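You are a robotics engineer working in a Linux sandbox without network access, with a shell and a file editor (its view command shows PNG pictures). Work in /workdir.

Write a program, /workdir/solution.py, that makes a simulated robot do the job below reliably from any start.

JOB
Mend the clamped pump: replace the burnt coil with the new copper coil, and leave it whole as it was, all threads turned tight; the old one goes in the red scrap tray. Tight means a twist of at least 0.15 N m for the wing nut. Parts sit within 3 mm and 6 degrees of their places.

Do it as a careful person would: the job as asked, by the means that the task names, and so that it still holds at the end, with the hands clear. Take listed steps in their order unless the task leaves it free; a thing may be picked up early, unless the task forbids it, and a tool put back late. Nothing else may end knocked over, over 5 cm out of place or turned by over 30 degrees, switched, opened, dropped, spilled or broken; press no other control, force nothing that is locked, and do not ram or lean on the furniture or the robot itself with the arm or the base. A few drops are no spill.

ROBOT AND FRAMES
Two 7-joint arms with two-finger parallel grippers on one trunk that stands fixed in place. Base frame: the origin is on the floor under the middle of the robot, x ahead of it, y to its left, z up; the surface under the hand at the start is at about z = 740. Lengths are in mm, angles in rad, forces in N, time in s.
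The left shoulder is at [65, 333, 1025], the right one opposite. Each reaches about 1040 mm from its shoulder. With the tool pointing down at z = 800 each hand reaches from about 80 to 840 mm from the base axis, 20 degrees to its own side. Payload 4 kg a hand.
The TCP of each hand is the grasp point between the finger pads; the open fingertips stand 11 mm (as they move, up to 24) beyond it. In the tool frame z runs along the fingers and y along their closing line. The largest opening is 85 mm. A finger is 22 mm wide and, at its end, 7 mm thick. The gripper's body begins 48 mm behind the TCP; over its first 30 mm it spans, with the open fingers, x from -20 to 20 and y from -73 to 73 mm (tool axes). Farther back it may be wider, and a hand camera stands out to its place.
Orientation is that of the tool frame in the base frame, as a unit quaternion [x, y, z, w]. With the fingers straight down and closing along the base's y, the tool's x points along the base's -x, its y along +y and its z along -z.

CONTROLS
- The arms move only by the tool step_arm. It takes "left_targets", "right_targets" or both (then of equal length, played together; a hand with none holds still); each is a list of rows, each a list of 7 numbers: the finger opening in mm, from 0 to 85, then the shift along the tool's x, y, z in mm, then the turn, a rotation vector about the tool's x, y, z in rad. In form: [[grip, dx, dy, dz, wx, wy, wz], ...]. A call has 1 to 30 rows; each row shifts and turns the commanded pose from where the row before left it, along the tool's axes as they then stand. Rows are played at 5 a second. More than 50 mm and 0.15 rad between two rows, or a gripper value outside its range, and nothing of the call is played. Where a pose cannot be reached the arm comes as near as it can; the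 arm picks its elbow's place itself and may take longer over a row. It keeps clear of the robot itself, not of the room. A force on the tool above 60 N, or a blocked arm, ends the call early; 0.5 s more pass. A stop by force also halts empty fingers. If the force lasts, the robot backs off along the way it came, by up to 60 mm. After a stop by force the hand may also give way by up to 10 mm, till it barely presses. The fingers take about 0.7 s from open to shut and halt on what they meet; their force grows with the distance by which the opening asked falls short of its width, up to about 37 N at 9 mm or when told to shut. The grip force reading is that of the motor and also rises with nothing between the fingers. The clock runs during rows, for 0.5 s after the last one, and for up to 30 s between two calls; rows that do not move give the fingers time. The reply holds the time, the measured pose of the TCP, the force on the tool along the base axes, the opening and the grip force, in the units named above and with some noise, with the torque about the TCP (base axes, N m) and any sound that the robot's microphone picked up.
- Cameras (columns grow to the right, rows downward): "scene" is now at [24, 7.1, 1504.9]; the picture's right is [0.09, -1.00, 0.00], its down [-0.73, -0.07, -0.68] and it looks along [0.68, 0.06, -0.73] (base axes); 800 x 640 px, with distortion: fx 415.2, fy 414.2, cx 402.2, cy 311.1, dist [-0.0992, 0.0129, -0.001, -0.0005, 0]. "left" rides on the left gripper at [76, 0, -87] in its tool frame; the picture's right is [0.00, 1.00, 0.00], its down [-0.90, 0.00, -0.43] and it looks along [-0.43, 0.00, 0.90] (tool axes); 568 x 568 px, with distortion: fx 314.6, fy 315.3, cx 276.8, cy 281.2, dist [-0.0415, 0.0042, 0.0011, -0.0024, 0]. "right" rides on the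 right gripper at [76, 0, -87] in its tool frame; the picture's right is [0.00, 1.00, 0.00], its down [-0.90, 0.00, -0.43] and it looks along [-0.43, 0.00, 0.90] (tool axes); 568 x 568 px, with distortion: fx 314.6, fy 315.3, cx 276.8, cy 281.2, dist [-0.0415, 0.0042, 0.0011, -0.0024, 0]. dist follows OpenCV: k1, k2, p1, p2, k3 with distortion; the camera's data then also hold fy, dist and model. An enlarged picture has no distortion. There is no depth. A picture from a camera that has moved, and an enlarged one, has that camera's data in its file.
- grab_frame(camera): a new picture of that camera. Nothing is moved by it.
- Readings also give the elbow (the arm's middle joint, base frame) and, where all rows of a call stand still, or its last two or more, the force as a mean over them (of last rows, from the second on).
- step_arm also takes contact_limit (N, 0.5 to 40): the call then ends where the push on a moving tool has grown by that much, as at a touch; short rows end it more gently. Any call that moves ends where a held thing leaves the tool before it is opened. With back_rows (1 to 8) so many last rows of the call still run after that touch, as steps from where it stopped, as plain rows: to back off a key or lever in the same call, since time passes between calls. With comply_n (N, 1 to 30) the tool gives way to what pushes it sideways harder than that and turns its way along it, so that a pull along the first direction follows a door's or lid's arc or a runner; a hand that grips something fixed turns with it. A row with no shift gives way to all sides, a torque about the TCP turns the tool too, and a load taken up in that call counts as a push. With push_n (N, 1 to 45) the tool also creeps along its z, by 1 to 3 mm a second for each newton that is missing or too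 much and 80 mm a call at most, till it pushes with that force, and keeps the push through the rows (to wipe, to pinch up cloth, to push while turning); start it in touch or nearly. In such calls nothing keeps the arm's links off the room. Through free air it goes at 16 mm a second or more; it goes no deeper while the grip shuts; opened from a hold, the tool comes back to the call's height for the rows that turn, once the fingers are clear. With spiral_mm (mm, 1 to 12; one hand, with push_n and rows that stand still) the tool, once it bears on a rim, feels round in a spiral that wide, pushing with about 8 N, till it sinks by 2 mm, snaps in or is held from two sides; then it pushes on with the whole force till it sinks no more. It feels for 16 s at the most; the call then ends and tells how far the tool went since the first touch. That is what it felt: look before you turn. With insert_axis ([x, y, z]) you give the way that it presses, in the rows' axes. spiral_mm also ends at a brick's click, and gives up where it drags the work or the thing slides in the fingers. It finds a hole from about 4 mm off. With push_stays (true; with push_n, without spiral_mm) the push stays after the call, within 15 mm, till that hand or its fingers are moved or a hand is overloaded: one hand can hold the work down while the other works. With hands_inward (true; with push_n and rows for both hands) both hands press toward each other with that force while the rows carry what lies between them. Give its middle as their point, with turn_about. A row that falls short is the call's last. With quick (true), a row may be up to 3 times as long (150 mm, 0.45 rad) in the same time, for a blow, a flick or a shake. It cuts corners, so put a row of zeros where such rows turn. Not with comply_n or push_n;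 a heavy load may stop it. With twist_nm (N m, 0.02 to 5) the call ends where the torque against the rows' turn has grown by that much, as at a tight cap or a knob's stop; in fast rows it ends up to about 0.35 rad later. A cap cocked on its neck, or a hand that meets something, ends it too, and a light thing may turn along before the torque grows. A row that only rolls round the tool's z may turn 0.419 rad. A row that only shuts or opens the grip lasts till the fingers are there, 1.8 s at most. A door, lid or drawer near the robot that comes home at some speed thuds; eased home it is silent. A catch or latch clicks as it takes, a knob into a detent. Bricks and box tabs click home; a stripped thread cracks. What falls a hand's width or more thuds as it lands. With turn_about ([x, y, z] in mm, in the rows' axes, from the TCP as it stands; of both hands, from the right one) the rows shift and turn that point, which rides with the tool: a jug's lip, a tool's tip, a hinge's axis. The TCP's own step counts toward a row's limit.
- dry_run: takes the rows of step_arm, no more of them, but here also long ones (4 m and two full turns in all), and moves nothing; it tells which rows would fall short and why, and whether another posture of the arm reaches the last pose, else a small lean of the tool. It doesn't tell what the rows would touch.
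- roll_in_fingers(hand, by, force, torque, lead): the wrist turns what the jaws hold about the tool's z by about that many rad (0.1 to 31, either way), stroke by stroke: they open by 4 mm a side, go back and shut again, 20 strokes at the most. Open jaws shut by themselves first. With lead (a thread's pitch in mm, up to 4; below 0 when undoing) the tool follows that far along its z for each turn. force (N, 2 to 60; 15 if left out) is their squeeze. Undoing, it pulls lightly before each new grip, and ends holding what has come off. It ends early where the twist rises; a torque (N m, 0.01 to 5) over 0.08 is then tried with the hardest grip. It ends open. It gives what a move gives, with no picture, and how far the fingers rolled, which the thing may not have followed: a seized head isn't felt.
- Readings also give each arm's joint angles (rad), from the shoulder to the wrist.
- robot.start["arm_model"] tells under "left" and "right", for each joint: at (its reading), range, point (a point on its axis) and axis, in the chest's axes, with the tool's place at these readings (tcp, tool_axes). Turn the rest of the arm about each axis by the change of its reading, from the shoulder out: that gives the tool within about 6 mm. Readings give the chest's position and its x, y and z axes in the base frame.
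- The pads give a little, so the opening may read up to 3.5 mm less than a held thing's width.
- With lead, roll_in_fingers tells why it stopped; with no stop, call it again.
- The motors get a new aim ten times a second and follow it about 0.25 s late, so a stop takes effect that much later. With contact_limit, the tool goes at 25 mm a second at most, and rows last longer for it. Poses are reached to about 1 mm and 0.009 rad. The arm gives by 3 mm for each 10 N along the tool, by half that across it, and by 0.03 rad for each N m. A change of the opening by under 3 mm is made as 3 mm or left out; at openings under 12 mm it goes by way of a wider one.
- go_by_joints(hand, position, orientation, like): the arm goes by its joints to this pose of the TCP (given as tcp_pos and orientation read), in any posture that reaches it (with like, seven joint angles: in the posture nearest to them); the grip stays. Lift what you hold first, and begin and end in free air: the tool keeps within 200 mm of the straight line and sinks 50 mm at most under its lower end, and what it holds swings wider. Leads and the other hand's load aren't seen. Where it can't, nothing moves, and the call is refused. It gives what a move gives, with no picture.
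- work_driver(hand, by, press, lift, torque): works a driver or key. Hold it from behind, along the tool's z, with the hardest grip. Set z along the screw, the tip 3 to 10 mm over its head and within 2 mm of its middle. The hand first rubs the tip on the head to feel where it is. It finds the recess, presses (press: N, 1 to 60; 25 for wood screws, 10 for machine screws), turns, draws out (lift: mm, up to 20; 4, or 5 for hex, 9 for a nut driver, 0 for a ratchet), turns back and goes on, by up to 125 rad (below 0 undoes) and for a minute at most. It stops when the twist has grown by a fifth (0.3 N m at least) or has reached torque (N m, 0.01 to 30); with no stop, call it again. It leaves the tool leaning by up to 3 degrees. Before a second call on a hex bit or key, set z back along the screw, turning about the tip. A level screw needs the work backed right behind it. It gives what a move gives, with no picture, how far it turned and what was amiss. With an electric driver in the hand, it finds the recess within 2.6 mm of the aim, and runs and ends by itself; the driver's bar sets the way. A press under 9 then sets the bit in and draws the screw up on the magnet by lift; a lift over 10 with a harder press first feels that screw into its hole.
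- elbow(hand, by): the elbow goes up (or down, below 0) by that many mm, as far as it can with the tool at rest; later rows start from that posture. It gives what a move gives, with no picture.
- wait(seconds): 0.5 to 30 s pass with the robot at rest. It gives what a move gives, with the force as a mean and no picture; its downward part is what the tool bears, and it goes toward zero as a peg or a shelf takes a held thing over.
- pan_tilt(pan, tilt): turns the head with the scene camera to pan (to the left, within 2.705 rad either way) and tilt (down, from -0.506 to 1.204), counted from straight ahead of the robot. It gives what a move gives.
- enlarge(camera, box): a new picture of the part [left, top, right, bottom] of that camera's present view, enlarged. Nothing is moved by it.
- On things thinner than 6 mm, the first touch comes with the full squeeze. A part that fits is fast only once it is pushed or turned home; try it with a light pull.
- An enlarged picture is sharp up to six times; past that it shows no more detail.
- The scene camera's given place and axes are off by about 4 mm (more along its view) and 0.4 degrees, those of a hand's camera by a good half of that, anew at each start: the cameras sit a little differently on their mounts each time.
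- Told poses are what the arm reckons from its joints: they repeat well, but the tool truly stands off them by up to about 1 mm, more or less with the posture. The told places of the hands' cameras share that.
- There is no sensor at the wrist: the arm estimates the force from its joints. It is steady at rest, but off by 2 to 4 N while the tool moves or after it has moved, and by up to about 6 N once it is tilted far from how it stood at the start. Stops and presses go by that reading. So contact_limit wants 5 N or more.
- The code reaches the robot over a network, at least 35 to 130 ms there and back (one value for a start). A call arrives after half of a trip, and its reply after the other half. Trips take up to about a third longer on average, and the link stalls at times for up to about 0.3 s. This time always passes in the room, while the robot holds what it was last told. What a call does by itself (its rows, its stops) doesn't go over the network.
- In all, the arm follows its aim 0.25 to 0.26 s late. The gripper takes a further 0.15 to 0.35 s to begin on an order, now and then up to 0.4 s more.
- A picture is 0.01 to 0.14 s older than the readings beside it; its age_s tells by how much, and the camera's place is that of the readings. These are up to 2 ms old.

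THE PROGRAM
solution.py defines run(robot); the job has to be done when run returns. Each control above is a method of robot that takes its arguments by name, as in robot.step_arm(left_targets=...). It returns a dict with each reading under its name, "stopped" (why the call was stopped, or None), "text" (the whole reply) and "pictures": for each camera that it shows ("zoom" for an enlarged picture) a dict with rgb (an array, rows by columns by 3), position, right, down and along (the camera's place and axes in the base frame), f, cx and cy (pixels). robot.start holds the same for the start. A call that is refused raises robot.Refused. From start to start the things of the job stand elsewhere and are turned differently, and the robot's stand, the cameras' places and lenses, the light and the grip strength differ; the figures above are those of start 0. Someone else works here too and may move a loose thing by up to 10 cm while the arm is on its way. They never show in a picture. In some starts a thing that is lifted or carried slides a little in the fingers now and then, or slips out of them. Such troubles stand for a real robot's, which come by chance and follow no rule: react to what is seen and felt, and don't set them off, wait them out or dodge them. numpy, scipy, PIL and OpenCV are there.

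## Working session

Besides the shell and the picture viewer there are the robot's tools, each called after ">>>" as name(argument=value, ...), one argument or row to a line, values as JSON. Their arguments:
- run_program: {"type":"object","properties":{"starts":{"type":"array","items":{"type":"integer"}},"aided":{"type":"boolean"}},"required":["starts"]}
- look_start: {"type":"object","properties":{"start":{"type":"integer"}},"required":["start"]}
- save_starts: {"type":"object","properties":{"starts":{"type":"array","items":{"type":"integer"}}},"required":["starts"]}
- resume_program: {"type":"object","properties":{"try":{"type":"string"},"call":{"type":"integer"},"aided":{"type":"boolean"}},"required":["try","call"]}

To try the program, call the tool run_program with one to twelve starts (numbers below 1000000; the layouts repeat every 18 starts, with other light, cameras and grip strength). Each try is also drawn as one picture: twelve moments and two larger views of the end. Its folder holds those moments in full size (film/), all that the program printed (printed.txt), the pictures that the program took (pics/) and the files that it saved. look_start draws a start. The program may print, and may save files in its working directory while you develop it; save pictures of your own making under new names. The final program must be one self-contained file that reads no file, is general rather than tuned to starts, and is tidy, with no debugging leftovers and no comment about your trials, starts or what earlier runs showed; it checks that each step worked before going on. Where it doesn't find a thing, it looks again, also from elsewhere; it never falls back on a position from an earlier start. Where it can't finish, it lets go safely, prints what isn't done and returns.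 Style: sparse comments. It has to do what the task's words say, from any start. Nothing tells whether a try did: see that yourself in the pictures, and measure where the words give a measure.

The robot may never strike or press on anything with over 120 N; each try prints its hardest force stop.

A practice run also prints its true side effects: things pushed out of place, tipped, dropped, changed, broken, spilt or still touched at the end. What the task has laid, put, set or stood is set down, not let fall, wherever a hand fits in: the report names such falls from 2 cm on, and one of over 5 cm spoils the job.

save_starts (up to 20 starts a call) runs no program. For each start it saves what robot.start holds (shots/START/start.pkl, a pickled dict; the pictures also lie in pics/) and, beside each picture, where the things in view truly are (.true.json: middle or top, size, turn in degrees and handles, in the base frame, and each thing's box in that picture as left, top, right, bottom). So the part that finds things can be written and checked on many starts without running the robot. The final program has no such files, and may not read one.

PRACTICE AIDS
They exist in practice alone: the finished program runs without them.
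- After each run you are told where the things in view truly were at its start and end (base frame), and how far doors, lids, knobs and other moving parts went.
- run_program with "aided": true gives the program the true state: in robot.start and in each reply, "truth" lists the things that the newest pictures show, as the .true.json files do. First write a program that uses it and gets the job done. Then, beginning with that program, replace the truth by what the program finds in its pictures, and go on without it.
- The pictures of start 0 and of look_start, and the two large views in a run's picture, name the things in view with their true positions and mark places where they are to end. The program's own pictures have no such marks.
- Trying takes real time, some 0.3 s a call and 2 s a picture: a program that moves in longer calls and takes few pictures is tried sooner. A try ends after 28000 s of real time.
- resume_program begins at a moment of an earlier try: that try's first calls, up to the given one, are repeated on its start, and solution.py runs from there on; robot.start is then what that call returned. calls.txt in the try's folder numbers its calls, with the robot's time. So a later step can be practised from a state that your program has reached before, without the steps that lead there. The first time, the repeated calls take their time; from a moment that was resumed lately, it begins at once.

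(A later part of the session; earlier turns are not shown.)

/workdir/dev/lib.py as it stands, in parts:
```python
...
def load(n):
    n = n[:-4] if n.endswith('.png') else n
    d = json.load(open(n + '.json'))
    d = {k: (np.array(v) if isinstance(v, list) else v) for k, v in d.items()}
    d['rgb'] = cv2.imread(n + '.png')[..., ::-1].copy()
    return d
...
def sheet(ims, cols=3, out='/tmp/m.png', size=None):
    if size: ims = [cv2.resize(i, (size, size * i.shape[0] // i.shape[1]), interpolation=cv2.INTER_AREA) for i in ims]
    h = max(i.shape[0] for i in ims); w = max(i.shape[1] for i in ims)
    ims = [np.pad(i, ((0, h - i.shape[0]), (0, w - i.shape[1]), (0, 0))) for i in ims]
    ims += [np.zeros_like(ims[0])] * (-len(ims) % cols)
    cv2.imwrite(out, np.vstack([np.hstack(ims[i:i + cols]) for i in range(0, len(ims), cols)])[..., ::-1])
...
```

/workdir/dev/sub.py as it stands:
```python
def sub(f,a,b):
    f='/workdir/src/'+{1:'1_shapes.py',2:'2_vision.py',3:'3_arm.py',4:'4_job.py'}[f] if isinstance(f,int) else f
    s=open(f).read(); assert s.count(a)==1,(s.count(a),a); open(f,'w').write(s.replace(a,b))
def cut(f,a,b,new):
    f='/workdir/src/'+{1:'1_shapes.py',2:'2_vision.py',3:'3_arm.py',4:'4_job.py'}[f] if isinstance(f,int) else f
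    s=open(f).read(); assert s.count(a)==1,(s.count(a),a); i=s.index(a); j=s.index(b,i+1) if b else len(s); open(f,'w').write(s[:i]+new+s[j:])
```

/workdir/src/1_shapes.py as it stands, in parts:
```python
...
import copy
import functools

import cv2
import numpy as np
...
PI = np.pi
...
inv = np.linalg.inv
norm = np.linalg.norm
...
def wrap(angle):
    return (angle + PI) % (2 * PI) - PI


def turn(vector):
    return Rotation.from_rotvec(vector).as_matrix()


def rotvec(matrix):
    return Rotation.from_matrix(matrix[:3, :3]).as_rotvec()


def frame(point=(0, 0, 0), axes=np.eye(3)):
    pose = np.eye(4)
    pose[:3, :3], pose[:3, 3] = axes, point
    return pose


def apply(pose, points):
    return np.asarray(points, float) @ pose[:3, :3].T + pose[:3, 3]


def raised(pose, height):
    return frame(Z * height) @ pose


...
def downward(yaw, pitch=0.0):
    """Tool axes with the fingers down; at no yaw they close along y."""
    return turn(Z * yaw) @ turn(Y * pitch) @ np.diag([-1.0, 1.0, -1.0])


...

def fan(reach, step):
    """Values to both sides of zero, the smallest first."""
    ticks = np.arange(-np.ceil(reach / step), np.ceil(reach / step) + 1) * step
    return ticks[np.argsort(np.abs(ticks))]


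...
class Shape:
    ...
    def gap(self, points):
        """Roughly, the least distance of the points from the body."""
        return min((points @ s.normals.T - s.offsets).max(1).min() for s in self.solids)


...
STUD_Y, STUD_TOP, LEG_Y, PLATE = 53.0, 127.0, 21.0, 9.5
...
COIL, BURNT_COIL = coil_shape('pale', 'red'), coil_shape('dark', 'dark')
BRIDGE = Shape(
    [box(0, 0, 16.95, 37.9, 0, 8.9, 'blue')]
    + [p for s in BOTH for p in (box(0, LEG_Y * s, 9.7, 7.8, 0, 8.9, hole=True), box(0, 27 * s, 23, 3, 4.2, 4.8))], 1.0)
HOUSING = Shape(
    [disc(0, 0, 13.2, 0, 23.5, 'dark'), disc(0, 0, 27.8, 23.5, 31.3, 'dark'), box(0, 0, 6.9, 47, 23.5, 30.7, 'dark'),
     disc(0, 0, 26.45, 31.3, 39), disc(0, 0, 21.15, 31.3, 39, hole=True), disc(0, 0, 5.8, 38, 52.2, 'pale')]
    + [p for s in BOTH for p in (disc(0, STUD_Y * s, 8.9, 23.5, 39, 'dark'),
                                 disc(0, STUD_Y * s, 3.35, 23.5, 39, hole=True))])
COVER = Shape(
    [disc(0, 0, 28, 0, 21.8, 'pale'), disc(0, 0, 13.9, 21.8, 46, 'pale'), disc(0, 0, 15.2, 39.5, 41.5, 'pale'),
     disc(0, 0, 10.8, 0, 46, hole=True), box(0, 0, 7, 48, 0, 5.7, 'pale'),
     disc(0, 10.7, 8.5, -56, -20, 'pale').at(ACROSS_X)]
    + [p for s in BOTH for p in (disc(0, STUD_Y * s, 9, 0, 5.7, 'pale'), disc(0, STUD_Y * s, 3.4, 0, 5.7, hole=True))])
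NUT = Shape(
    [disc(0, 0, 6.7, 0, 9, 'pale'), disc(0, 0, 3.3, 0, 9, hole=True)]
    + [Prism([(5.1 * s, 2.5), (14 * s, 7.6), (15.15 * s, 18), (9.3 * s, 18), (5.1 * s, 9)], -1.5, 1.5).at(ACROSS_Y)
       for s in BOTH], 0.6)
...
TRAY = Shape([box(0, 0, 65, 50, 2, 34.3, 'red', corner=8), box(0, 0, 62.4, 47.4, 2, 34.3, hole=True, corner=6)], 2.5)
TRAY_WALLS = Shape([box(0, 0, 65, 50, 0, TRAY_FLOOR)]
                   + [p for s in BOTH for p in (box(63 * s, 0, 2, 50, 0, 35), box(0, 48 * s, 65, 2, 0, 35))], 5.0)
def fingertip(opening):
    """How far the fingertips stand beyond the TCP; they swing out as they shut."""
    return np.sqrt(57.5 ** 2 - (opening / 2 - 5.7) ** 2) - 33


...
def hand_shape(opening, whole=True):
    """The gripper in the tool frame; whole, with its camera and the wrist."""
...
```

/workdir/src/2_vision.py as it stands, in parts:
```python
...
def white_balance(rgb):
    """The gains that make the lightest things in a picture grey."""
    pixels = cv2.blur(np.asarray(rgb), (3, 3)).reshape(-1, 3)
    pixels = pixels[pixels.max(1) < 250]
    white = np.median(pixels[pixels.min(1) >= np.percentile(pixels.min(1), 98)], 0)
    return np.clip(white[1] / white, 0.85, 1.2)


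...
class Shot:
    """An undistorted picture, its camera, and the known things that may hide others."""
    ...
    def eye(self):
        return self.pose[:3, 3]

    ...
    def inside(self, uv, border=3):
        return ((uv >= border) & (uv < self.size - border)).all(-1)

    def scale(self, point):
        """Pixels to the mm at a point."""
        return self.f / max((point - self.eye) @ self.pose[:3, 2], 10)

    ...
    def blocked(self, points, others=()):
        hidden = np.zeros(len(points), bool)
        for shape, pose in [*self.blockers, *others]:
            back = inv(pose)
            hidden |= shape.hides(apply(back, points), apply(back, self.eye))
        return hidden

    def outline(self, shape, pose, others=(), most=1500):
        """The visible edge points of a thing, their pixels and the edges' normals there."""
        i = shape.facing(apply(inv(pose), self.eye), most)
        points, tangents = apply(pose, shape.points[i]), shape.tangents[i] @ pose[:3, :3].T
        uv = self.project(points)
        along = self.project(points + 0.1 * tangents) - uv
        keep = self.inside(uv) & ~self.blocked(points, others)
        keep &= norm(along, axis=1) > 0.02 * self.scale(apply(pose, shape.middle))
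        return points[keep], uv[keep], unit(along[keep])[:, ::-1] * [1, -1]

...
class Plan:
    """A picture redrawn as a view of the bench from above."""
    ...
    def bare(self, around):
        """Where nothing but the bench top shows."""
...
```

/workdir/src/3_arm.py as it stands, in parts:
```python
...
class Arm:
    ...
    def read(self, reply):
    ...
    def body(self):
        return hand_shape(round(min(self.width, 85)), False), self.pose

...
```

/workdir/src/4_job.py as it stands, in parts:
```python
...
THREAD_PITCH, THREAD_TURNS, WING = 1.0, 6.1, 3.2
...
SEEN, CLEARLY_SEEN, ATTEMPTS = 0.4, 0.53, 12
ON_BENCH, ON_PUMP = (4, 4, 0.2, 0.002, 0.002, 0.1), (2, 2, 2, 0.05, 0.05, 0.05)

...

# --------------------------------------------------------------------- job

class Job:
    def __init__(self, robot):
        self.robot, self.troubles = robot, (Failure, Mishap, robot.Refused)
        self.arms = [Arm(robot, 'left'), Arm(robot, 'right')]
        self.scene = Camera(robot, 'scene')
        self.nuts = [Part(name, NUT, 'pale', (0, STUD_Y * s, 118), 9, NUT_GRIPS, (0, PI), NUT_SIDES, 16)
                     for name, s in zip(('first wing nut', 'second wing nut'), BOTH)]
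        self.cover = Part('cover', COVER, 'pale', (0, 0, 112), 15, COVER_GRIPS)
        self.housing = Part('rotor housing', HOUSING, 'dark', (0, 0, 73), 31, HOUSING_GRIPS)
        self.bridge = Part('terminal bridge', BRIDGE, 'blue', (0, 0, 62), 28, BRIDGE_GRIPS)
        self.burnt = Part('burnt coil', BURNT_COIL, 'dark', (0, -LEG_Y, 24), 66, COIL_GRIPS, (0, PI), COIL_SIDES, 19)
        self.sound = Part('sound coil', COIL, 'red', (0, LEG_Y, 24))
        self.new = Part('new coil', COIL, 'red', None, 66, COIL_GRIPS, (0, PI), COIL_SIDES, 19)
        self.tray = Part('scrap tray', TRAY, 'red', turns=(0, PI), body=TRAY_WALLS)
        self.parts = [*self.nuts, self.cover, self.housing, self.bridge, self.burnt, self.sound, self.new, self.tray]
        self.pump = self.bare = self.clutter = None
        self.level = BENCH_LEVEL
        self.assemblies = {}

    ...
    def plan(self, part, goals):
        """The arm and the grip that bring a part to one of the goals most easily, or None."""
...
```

View /tmp/m.png

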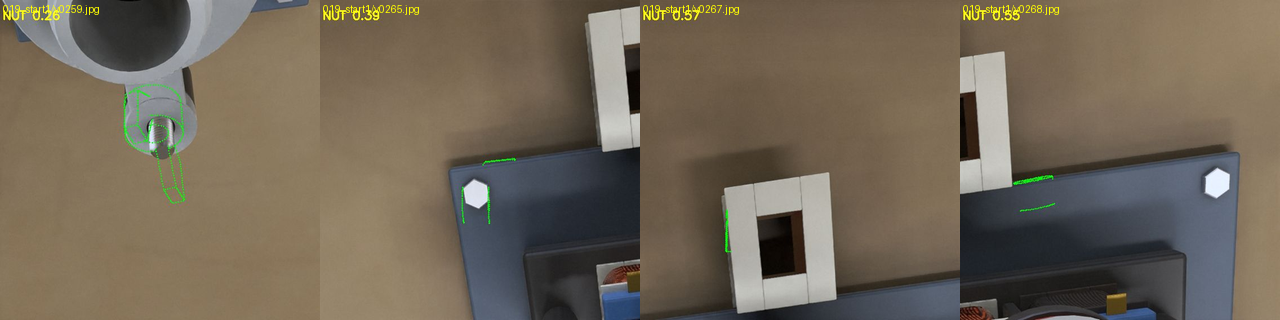

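View /workdir/runs/019_start1/film.png

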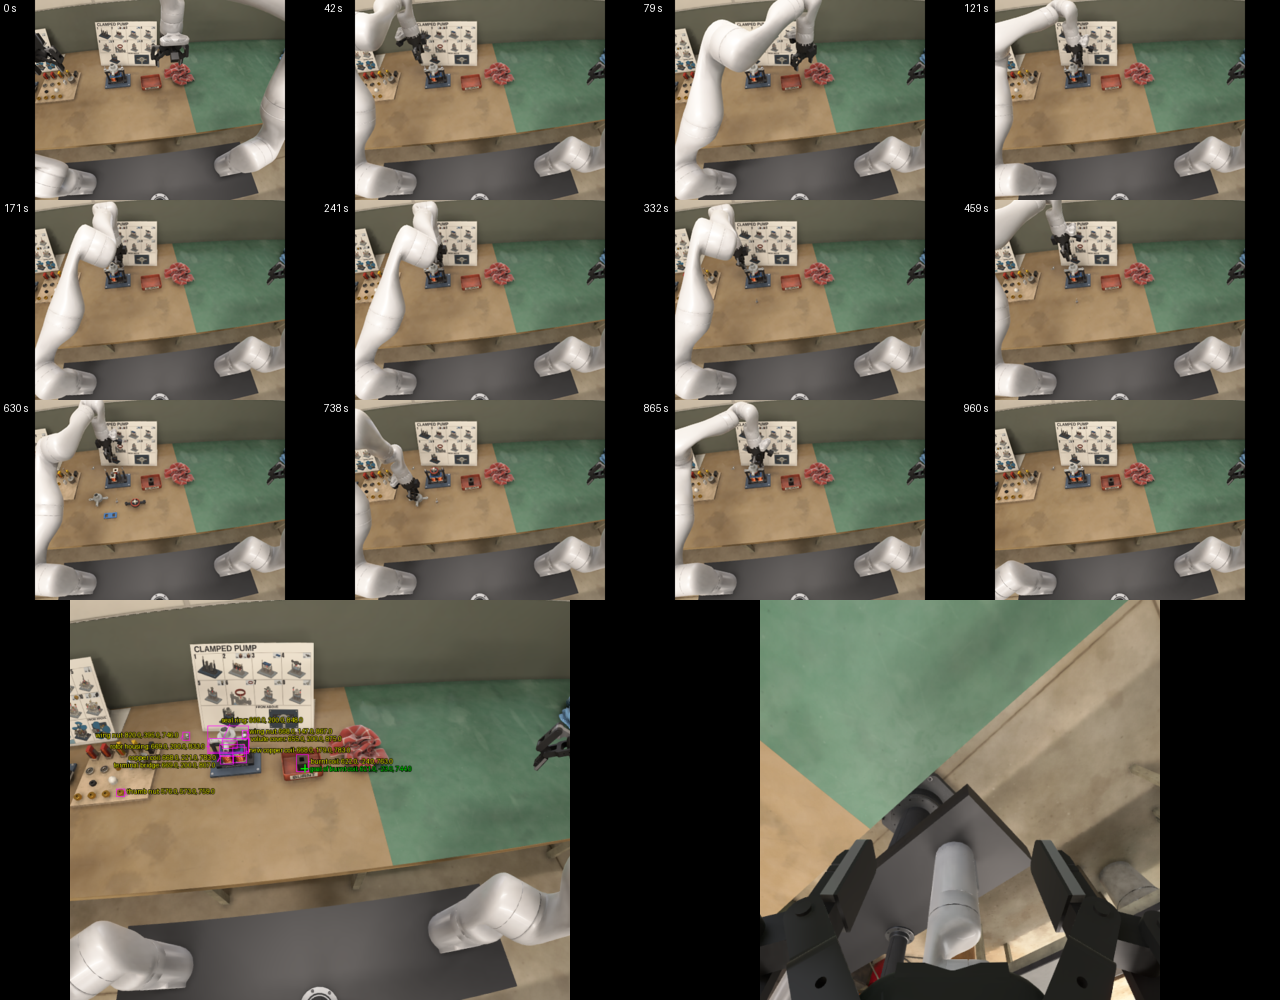

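```bash
cd /workdir && cat > /tmp/bare.py <<'E'
exec(open('/workdir/dev/lib.py').read())
import os
ims=[]
for s, pump in ((4,(668,100)),(3,(668,100)),(8,(618,150))):
    d = f'/workdir/runs/019_start{s}/pics/'
    g = white_balance(load(d+'000_scene')['rgb'])
    wide = None
    for f in sorted(glob.glob(d+'0[01]*_zoom.json')):
        c = load(f[:-5])
        if abs(c['f']-415*c['rgb'].shape[1]/800) < 40 and c['position'][2] > 1450: wide = c
    sh = Shot(wide, np.eye(4), g); plan = Plan(sh, 740)
    b = cv2.medianBlur(plan.bare(np.r_[pump,740]-150*X).astype(np.uint8),3)
    im = plan.rgb.copy(); im2 = im.copy(); im2[b==0] = im2[b==0]//2 + np.uint8([0,0,127])
    ims += [im[::-1,::-1], im2[::-1,::-1]]
sheet(ims, 2)
E
python3 /tmp/bare.py
```

```text
Traceback (most recent call last):
  File "/tmp/bare.py", line 11, in <module>
    sh = Shot(wide, np.eye(4), g); plan = Plan(sh, 740)
  File "/workdir/src/2_vision.py", line 39, in __init__
    self.rgb = np.uint8(np.minimum(np.asarray(picture['rgb']) * gains, 255))
                                              ~~~~~~~^^^^^^^
TypeError: 'NoneType' object is not subscriptable
```

View /tmp/m.png

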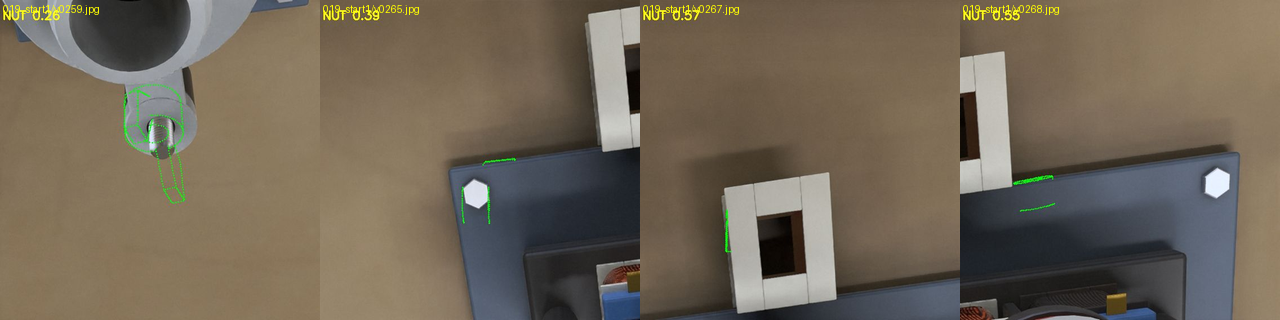

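```bash
cd /workdir && python3 - <<'E'
import json,glob,cv2
for f in sorted(glob.glob('/workdir/runs/019_start4/pics/0[01]*_zoom.json')):
    c=json.load(open(f)); print(f[-14:], round(c['f']), c['position'], cv2.imread(f[:-5]+'.png').shape)
E
```

```text
/005_zoom.json 426 [27.3, 5.8, 1510.4] (640, 800, 3)
/006_zoom.json 1746 [27.3, 5.8, 1510.4] (640, 800, 3)
/007_zoom.json 426 [27.3, 5.8, 1510.4] (640, 800, 3)
/008_zoom.json 1816 [27.3, 5.8, 1510.4] (640, 800, 3)
/009_zoom.json 1776 [27.3, 5.8, 1510.4] (640, 800, 3)
/010_zoom.json 426 [27.3, 5.8, 1510.4] (640, 800, 3)
/011_zoom.json 2810 [27.3, 5.8, 1510.4] (640, 800, 3)
/012_zoom.json 426 [27.3, 5.8, 1510.4] (640, 800, 3)
/019_zoom.json 555 [597.4, 12.3, 1053.8] (568, 568, 3)
```

```bash
cd /workdir && sed -i "s/abs(c\['f'\]-415\*c\['rgb'\].shape\[1\]\/800) < 40/c['f'] < 600/" /tmp/bare.py && python3 /tmp/bare.py
```

```text
(no output)
```

View /tmp/m.png

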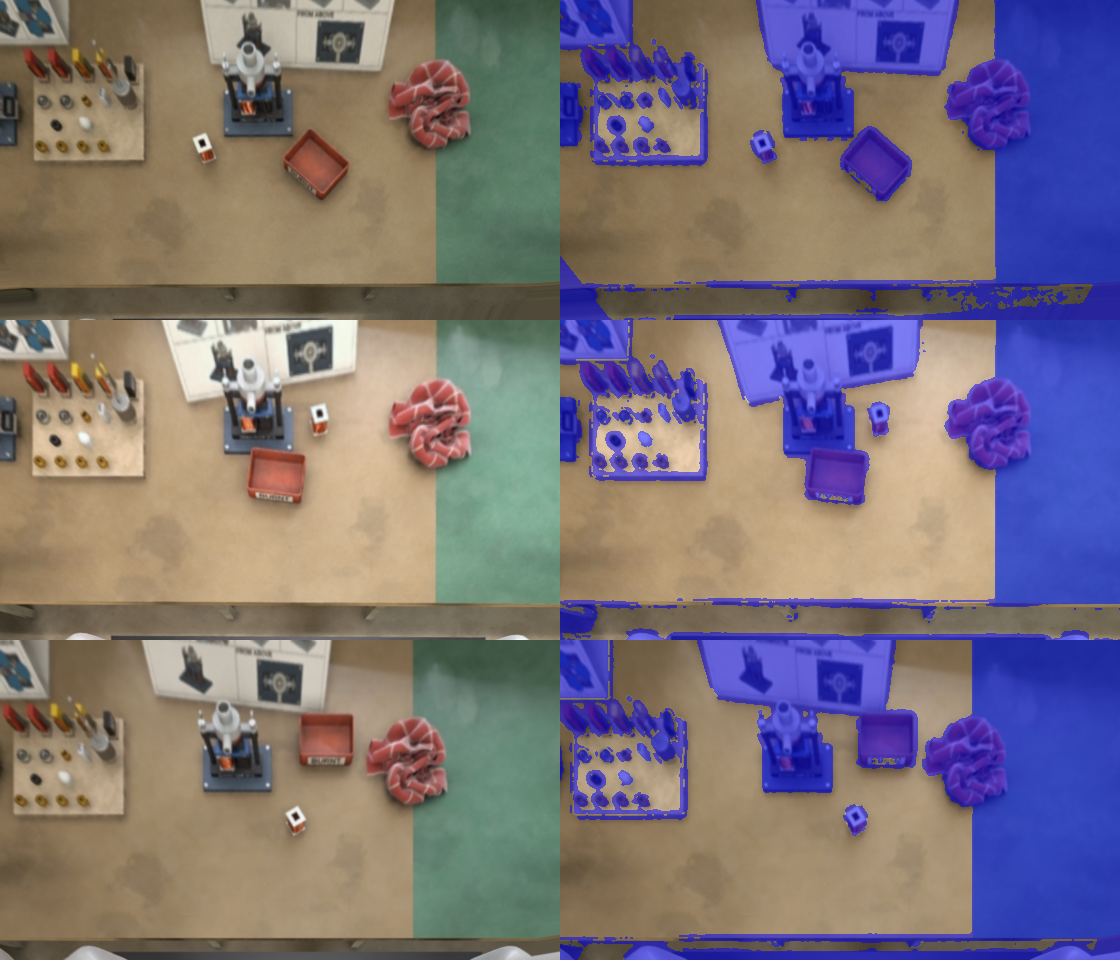

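```bash
cd /workdir && for s in 1 2 3 6 7 10 11 13 14 17; do grep -B5 'tight at' runs/019_start$s/printed.txt | grep 'turn_nut\|tight' | sed -e 's/.*-> //' -e 's/The .* tight at/=>/' -e 's/N m\./\n/' | tr '\n' '|' | sed 's/||/\n/g'; done
```

```text
0.02 w 3.6 Mz 0.48|-0.02 w 3.6 Mz 0.69|-0.06 w 4.4 Mz 0.73|-0.10 w 6.0 Mz 0.86|=> 0.96 
0.06 w 3.2 Mz 0.24|0.02 w 3.5 Mz 0.25|-0.02 w 3.5 Mz 0.59|-0.05 w 4.5 Mz 0.73|=> 0.77 
0.06 w 3.2 Mz 0.23|0.02 w 3.5 Mz 0.32|-0.02 w 3.5 Mz 0.60|-0.06 w 4.8 Mz 0.77|=> 0.80 
0.06 w 3.2 Mz 0.09|0.02 w 3.6 Mz 0.21|-0.01 w 3.6 Mz 0.34|-0.05 w 5.2 Mz 0.51|=> 0.53 
0.06 w 3.2 Mz 0.07|0.02 w 3.6 Mz 0.09|-0.02 w 3.6 Mz 0.52|-0.06 w 5.2 Mz 0.65|=> 0.76 
0.06 w 3.2 Mz 0.30|0.02 w 3.6 Mz 0.50|-0.02 w 3.6 Mz 0.66|-0.05 w 4.8 Mz 0.72|=> 0.66 
0.09 w 3.2 Mz 0.32|0.06 w 3.2 Mz 0.22|0.02 w 3.6 Mz 0.32|-0.02 w 3.6 Mz 0.75|=> 0.68 
0.06 w 3.1 Mz 0.21|0.02 w 3.6 Mz 0.51|-0.02 w 4.3 Mz 0.58|-0.05 w 6.0 Mz 0.80|=> 0.80 
0.06 w 3.1 Mz 0.26|0.02 w 3.6 Mz 0.40|-0.02 w 4.3 Mz 0.56|-0.05 w 6.0 Mz 0.58|=> 0.65 
0.02 w 3.4 Mz 0.47|-0.01 w 3.4 Mz 0.63|-0.05 w 4.2 Mz 0.88|-0.09 w 5.7 Mz 1.03|=> 0.96 
0.02 w 3.0 Mz 0.29|-0.02 w 3.4 Mz 0.42|-0.05 w 3.4 Mz 0.59|-0.09 w 4.2 Mz 0.85|=> 0.68 
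0.03 w 3.1 Mz 0.24|-0.01 w 3.7 Mz 0.53|-0.04 w 3.7 Mz 0.63|-0.08 w 5.3 Mz 1.06|=> 0.94 
0.03 w 3.1 Mz 0.32|-0.01 w 3.7 Mz 0.53|-0.05 w 3.7 Mz 0.76|-0.09 w 4.0 Mz 0.78|-0.13 w 5.6 Mz 0.86|=> 0.92 
0.06 w 3.1 Mz 0.45|0.02 w 3.6 Mz 0.50|-0.02 w 3.6 Mz 0.78|-0.05 w 4.1 Mz 1.09|=> 0.88 
0.02 w 3.6 Mz 0.28|-0.02 w 3.6 Mz 0.45|-0.06 w 4.3 Mz 0.63|-0.10 w 6.0 Mz 0.98|=> 1.03 
0.06 w 3.2 Mz 0.24|0.02 w 3.5 Mz 0.41|-0.02 w 3.5 Mz 0.61|-0.05 w 4.9 Mz 0.67|=> 0.75 
0.06 w 3.2 Mz 0.17|0.03 w 3.5 Mz 0.44|-0.01 w 3.5 Mz 0.52|-0.05 w 4.9 Mz 0.86|=> 0.77 
0.02 w 3.5 Mz 0.18|-0.02 w 3.5 Mz 0.36|-0.06 w 4.3 Mz 0.60|-0.10 w 6.5 Mz 0.72|=> 0.77 
0.06 w 3.2 Mz 0.28|0.02 w 3.5 Mz 0.52|-0.02 w 4.1 Mz 0.61|-0.05 w 5.9 Mz 0.69|=> 0.63 
```

```bash
cd /workdir && cat > /tmp/rest.py <<'E'
exec(open('/workdir/dev/lib.py').read())
from scipy.spatial import ConvexHull
for name, s in (('nut',NUT),('cover',COVER),('housing',HOUSING),('bridge',BRIDGE),('coil',COIL)):
    P = np.concatenate([p.edges[0] for p in s.solids])
    g = np.random.default_rng(0).uniform(P.min(0), P.max(0), (200000,3))
    ins = sum(((g @ q.normals.T - q.offsets).max(1) < 0) for q in s.solids) > 0
    c = g[ins].mean(0)
    eq = ConvexHull(P).equations
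    n, h = eq[:, :3], -(eq[:, :3] @ c + eq[:, 3])
    out = []
    for i in np.argsort(h):
        if h[i] <= h[n @ n[i] > np.cos(0.25)].min() + 0.1 and all(n[i] @ n[j] < np.cos(0.15) for j in out): out.append(i)
    print(name, 'com', c, 'pts mean', s.points.mean(0))
    for i in out:
        up = -n[i]; print('   lean %.0f roll %.0f h %.1f' % (np.degrees(np.arccos(up[2])), np.degrees(np.arctan2(up[0], up[1])), h[i]))
E
python3 /tmp/rest.py
```

```text
nut com [-0.02 -0.01  6.66] pts mean [-0.    0.    7.01]
   lean 0 roll 180 h 6.7
   lean 90 roll 7 h 6.7
   lean 90 roll -7 h 6.7
   lean 90 roll 172 h 6.7
   lean 90 roll 20 h 6.7
   lean 90 roll -172 h 6.7
   lean 90 roll -20 h 6.7
   lean 90 roll 160 h 6.7
   lean 90 roll -160 h 6.7
   lean 120 roll 0 h 7.0
   lean 120 roll -180 h 7.0
   lean 110 roll 8 h 7.1
   lean 110 roll -7 h 7.1
   lean 110 roll 172 h 7.1
   lean 110 roll -172 h 7.1
   lean 68 roll 38 h 8.7
   lean 68 roll 143 h 8.7
   lean 68 roll -38 h 8.7
   lean 68 roll -142 h 8.7
   lean 55 roll 53 h 9.3
   lean 55 roll 128 h 9.3
   lean 55 roll -52 h 9.3
   lean 55 roll -128 h 9.3
   lean 46 roll 83 h 9.4
   lean 46 roll 98 h 9.4
   lean 46 roll -82 h 9.5
   lean 46 roll -97 h 9.5
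   lean 180 roll -180 h 11.3
   lean 84 roll 90 h 13.8
   lean 84 roll -90 h 13.8
cover com [-3.35 -0.09 14.58] pts mean [-6.93 -0.   16.98]
   lean 0 roll -180 h 14.6
   lean 132 roll 39 h 29.7
   lean 132 roll 141 h 29.8
   lean 120 roll -58 h 30.2
   lean 120 roll -122 h 30.3
   lean 120 roll -85 h 30.7
   lean 28 roll 52 h 31.1
   lean 90 roll -69 h 31.1
   lean 28 roll 128 h 31.2
   lean 90 roll -111 h 31.2
   lean 90 roll -85 h 31.3
   lean 90 roll -94 h 31.3
   lean 180 roll -0 h 31.4
   lean 50 roll 50 h 40.3
   lean 50 roll 130 h 40.4
   lean 90 roll -52 h 43.8
   lean 90 roll -128 h 44.0
   lean 90 roll 90 h 52.6
   lean 90 roll -38 h 53.0
   lean 90 roll -142 h 53.1
   lean 90 roll 23 h 56.6
   lean 90 roll 158 h 56.7
   lean 90 roll -23 h 59.1
   lean 90 roll -158 h 59.3
   lean 90 roll 8 h 61.0
   lean 90 roll 172 h 61.2
   lean 90 roll -7 h 61.9
   lean 90 roll -172 h 62.0
housing com [ 0.04 -0.1  27.13] pts mean [-0.   -0.   27.51]
   lean 147 roll -76 h 24.2
   lean 147 roll -94 h 24.2
   lean 147 roll 76 h 24.3
   lean 147 roll 95 h 24.3
   lean 180 roll -180 h 25.1
   lean 58 roll -77 h 25.5
   lean 58 roll -95 h 25.5
   lean 58 roll 77 h 25.5
   lean 58 roll -111 h 25.5
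   lean 58 roll 95 h 25.5
   lean 58 roll 111 h 25.6
   lean 0 roll -0 h 27.1
   lean 90 roll -77 h 27.7
   lean 90 roll -86 h 27.7
   lean 90 roll -94 h 27.7
   lean 90 roll -104 h 27.8
   lean 90 roll 77 h 27.8
   lean 90 roll 86 h 27.8
   lean 90 roll 94 h 27.8
   lean 90 roll 104 h 27.8
   lean 26 roll -4 h 30.1
   lean 26 roll -176 h 30.2
   lean 90 roll -52 h 41.0
   lean 90 roll 53 h 41.1
   lean 90 roll -127 h 41.2
   lean 90 roll 128 h 41.2
   lean 90 roll -38 h 50.8
   lean 90 roll 37 h 50.9
   lean 90 roll -142 h 51.0
   lean 90 roll 142 h 51.0
   lean 90 roll -22 h 57.7
   lean 90 roll 23 h 57.8
   lean 90 roll -158 h 57.9
   lean 90 roll 158 h 57.9
   lean 90 roll -7 h 61.3
   lean 90 roll 7 h 61.3
   lean 90 roll -173 h 61.5
   lean 90 roll 173 h 61.5
bridge com [ 0.02 -0.14  4.46] pts mean [0.   0.   4.46]
   lean 180 roll -0 h 4.4
   lean 0 roll -180 h 4.5
   lean 146 roll -90 h 13.2
   lean 146 roll 90 h 13.2
   lean 35 roll -90 h 13.3
   lean 35 roll 90 h 13.3
   lean 90 roll -90 h 23.0
   lean 90 roll 90 h 23.0
   lean 90 roll -53 h 36.4
   lean 90 roll 53 h 36.4
   lean 90 roll -127 h 36.6
   lean 90 roll 127 h 36.6
   lean 90 roll 0 h 37.8
   lean 90 roll -180 h 38.0
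coil com [-0.01 -0.03 19.03] pts mean [-0.  0. 19.]
   lean 90 roll 0 h 17.0
   lean 90 roll 180 h 17.0
   lean 180 roll -180 h 19.0
   lean 90 roll 90 h 19.0
   lean 90 roll -90 h 19.0
   lean 0 roll 0 h 19.0
```

```bash
cd /workdir && cp -r src /tmp/src_019 && python3 - <<'E'
exec(open('/workdir/dev/sub.py').read())
sub(1, "def fan(reach, step):", '''def slant(tool):
    """How far a tool is tipped about its closing line; its camera is on top where that is above zero."""
    return np.arctan2(tool[2, 0], -tool[2, 2])


def fan(reach, step):''')
sub(2, """        keep = self.inside(uv) & ~self.blocked(points, others)
        keep &= norm(along, axis=1) > 0.02 * self.scale(apply(pose, shape.middle))
""", """        clear = ~self.blocked(points, others)
        keep = clear & self.inside(uv) & (norm(along, axis=1) > 0.02 * self.scale(apply(pose, shape.middle)))
        keep &= clear.sum() > 0.3 * len(clear)  # a sliver would fit anywhere
""")
cut(4, "ON_BENCH, ON_PUMP =", "# --------------------------------------------------------------------- job", '''ON_BENCH, ASKEW = (4, 4, 0.2, 0.002, 0.002, 0.1), (3, 3, 1, 0.05, 0.05, 0.08)
ALONG_X, ALONG_Y, ALL_ROUND = (PI / 2, -PI / 2), (0.0, PI), tuple(np.arange(16) * PI / 8)


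class Grip:
    """A way to hold a part: the pads meet its axis at a height, and their tips reach on by depth."""

    def __init__(self, width, opening, height, depth, axes):
        self.width, self.opening, self.point = width, opening, Z * height
        self.pose = frame(self.point - axes[:, 2] * (fingertip(width) - depth), axes)


class Kind:
    """What is known of a sort of part.

    Its holds are the width, height and yaws at which the fingers can shut on it, and its grips
    the usual ones of those. Its sides are the lean and roll, in degrees, of the ways it may lie.
    """

    def __init__(self, shape, tint, grips=(), holds=(), sides=(), symmetric=True, body=None):
        self.shape, self.tint, self.grips, self.holds = shape, tint, grips, holds
        self.sides = [turn(X * tilt) @ turn(Z * roll) for tilt, roll in np.radians(sides)]
        self.symmetric, self.body = symmetric, body or shape


def coil_kind(shape, tint):
    holds = [(38, 19, ALONG_X), (34, 19, ALONG_Y)]
    grips = [Grip(width, width + 18, height, 5, downward(yaw, pitch))
             for width, height, yaws in holds for yaw in yaws for pitch in fan(0.4, 0.2)]
    return Kind(shape, tint, grips, holds, [(90, 0), (90, 90)])


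KINDS = {
    'coil': coil_kind(COIL, 'red'),
    'burnt': coil_kind(BURNT_COIL, 'dark'),
    'tray': Kind(TRAY, 'red', body=TRAY_WALLS),
    'nut': Kind(
        NUT, 'pale', [Grip(WING, 18, 14, 2.8, downward(yaw)) for yaw in ALONG_Y],
        [(WING, 15, ALONG_Y), (30.3, 13, ALONG_X), (13.4, 4.5, ALONG_Y)],
        [(90, 0), (90, 17), (90, -17), (105, 0), (120, 0), (68, 38), (68, -38), (46, 90), (180, 0)]),
    'cover': Kind(
        COVER, 'pale', [Grip(28, 50, 34, 8, downward(yaw)) for yaw in ALONG_X + ALONG_Y],
        [(28, 32, ALL_ROUND), (56, 11, ALL_ROUND)],
        [(28, 52), (28, 128), (132, 39), (132, 141), (180, 0)]
        + [(tilt, roll) for tilt in (90, 120) for roll in range(-120, -59, 15)], symmetric=False),
    'housing': Kind(
        HOUSING, 'dark', [Grip(56, 75, 27, 9, downward(yaw)) for yaw in ALONG_X],
        [(56, 29, ALL_ROUND), (26.4, 11, ALL_ROUND)],
        [(26, 0), (180, 0)] + [(tilt, roll) for tilt in (58, 90, 147) for roll in (75, 90, 105)]),
    'bridge': Kind(
        BRIDGE, 'blue', [Grip(34, 56, 4.5, 3, downward(yaw)) for yaw in ALONG_X], [(34, 4.5, ALONG_X)], [(35, 90)]),
}


class Part:
    """A loose thing.

    Its seat is in the pump's frame, and entry is how far above that it first meets the pump.
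    Its place is 'seat', 'pump' (on it, but not seated), 'bench', 'tray', 'hand' or None (lost).
    """

    def __init__(self, name, kind, seat=None, entry=0.0):
        self.name, self.kind, self.shape = name, KINDS[kind], KINDS[kind].shape
        self.seat, self.entry = frame(seat or (0, 0, 0)), entry
        self.place = 'seat' if seat else None
        self.pose = self.in_hand = self.grip = None
        self.unscrewed, self.slack = 0.0, False

    @property
    def middle(self):
        return apply(self.pose, self.shape.middle)

    def bottom(self, pose):
        return apply(pose, self.kind.body.points)[:, 2].min()

    def found_at(self, pose, place):
        """Of two poses that look alike, the one that is turned less from the last is taken."""
        poses = [pose @ frame(axes=turn(Z * angle)) for angle in (ALONG_Y if self.kind.symmetric else [0])]
        last = pose if self.pose is None else self.pose
        self.pose, self.place = min(poses, key=lambda other: norm(rotvec(inv(last) @ other))), place

    def clears(self, grip):
        """Whether the fingers, open and shut, keep clear of the part and of what it lies on."""
        points, floor = apply(inv(grip.pose), self.shape.points), self.bottom(self.pose) - 0.7
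        return all(apply(self.pose @ grip.pose, hand.points)[:, 2].min() > floor and hand.gap(points) > 0
                   for hand in (hand_shape(round(grip.width + 2), False), hand_shape(grip.opening, False)))

    def makeshift_grips(self):
        """Grips at any slant, for a part that lies on its side or far away."""
        grips = []
        for width, height, yaws in self.kind.holds:
            for yaw in yaws:
                tool = self.pose[:3, :3] @ downward(yaw)
                for pitch in wrap(fan(0.75, 0.25) - slant(tool)):
                    if abs(tool[2, 1]) < 0.6 and -0.8 < pitch < 3:
                        options = (Grip(width, round(width + 16), height, depth, downward(yaw, pitch))
                                   for depth in (10, 6, 3.5, 2))
                        grips += itertools.islice(filter(self.clears, options), 1)
        return grips

    def stance(self, in_hand):
        """How the part stands when it is let go: it leans where the hand can't lie flat enough."""
        angle = slant(inv(in_hand))
        excess = angle - np.clip(angle, -0.6, np.clip(angle - 0.3, 0.6, 1.15))
        pose = frame(axes=turn(-excess * in_hand[1, :3]))
        return raised(pose, -self.bottom(pose))

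    def held_well(self):
        slide = self.grip.pose @ self.in_hand
        return norm(apply(slide, self.grip.point) - self.grip.point) < 9 and norm(rotvec(slide)) < 0.2


''')
sub(1, "import functools\n", "import functools\nimport itertools\n")
cut(4, "        self.nuts = [Part(name, NUT,", "        self.parts = [", '''        self.nuts = [Part('first wing nut', 'nut', (0, STUD_Y, 118), 9), Part('second wing nut', 'nut', (0, -STUD_Y, 118), 9)]
        self.cover = Part('cover', 'cover', (0, 0, 112), 15)
        self.housing = Part('rotor housing', 'housing', (0, 0, 73), 31)
        self.bridge = Part('terminal bridge', 'bridge', (0, 0, 62), 28)
        self.burnt = Part('burnt coil', 'burnt', (0, -LEG_Y, 24), 66)
        self.sound = Part('sound coil', 'coil', (0, LEG_Y, 24))
        self.new = Part('new coil', 'coil', entry=66)
        self.tray = Part('scrap tray', 'tray')
''')
E
grep -n "zip(('first" /tmp/src_019/4_job.py; cat dev/sub.py; grep "shut_on left first" runs/019_start3/printed.txt | head -1
```

```text
78:                     for name, s in zip(('first wing nut', 'second wing nut'), BOTH)]
def sub(f,a,b):
    f='/workdir/src/'+{1:'1_shapes.py',2:'2_vision.py',3:'3_arm.py',4:'4_job.py'}[f] if isinstance(f,int) else f
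    s=open(f).read(); assert s.count(a)==1,(s.count(a),a); open(f,'w').write(s.replace(a,b))
def cut(f,a,b,new):
    f='/workdir/src/'+{1:'1_shapes.py',2:'2_vision.py',3:'3_arm.py',4:'4_job.py'}[f] if isinstance(f,int) else f
    s=open(f).read(); assert s.count(a)==1,(s.count(a),a); i=s.index(a); j=s.index(b,i+1) if b else len(s); open(f,'w').write(s[:i]+new+s[j:])
  31   55.2     shut_on left first wing nut -> 3.2 [666.6  47.6 893.1] j [ 0.2  1.2 -1.   0.7  0.8  1.6  2.4] TRUE [668.0, 47.0] foot 858.0 y0.0 t0
```

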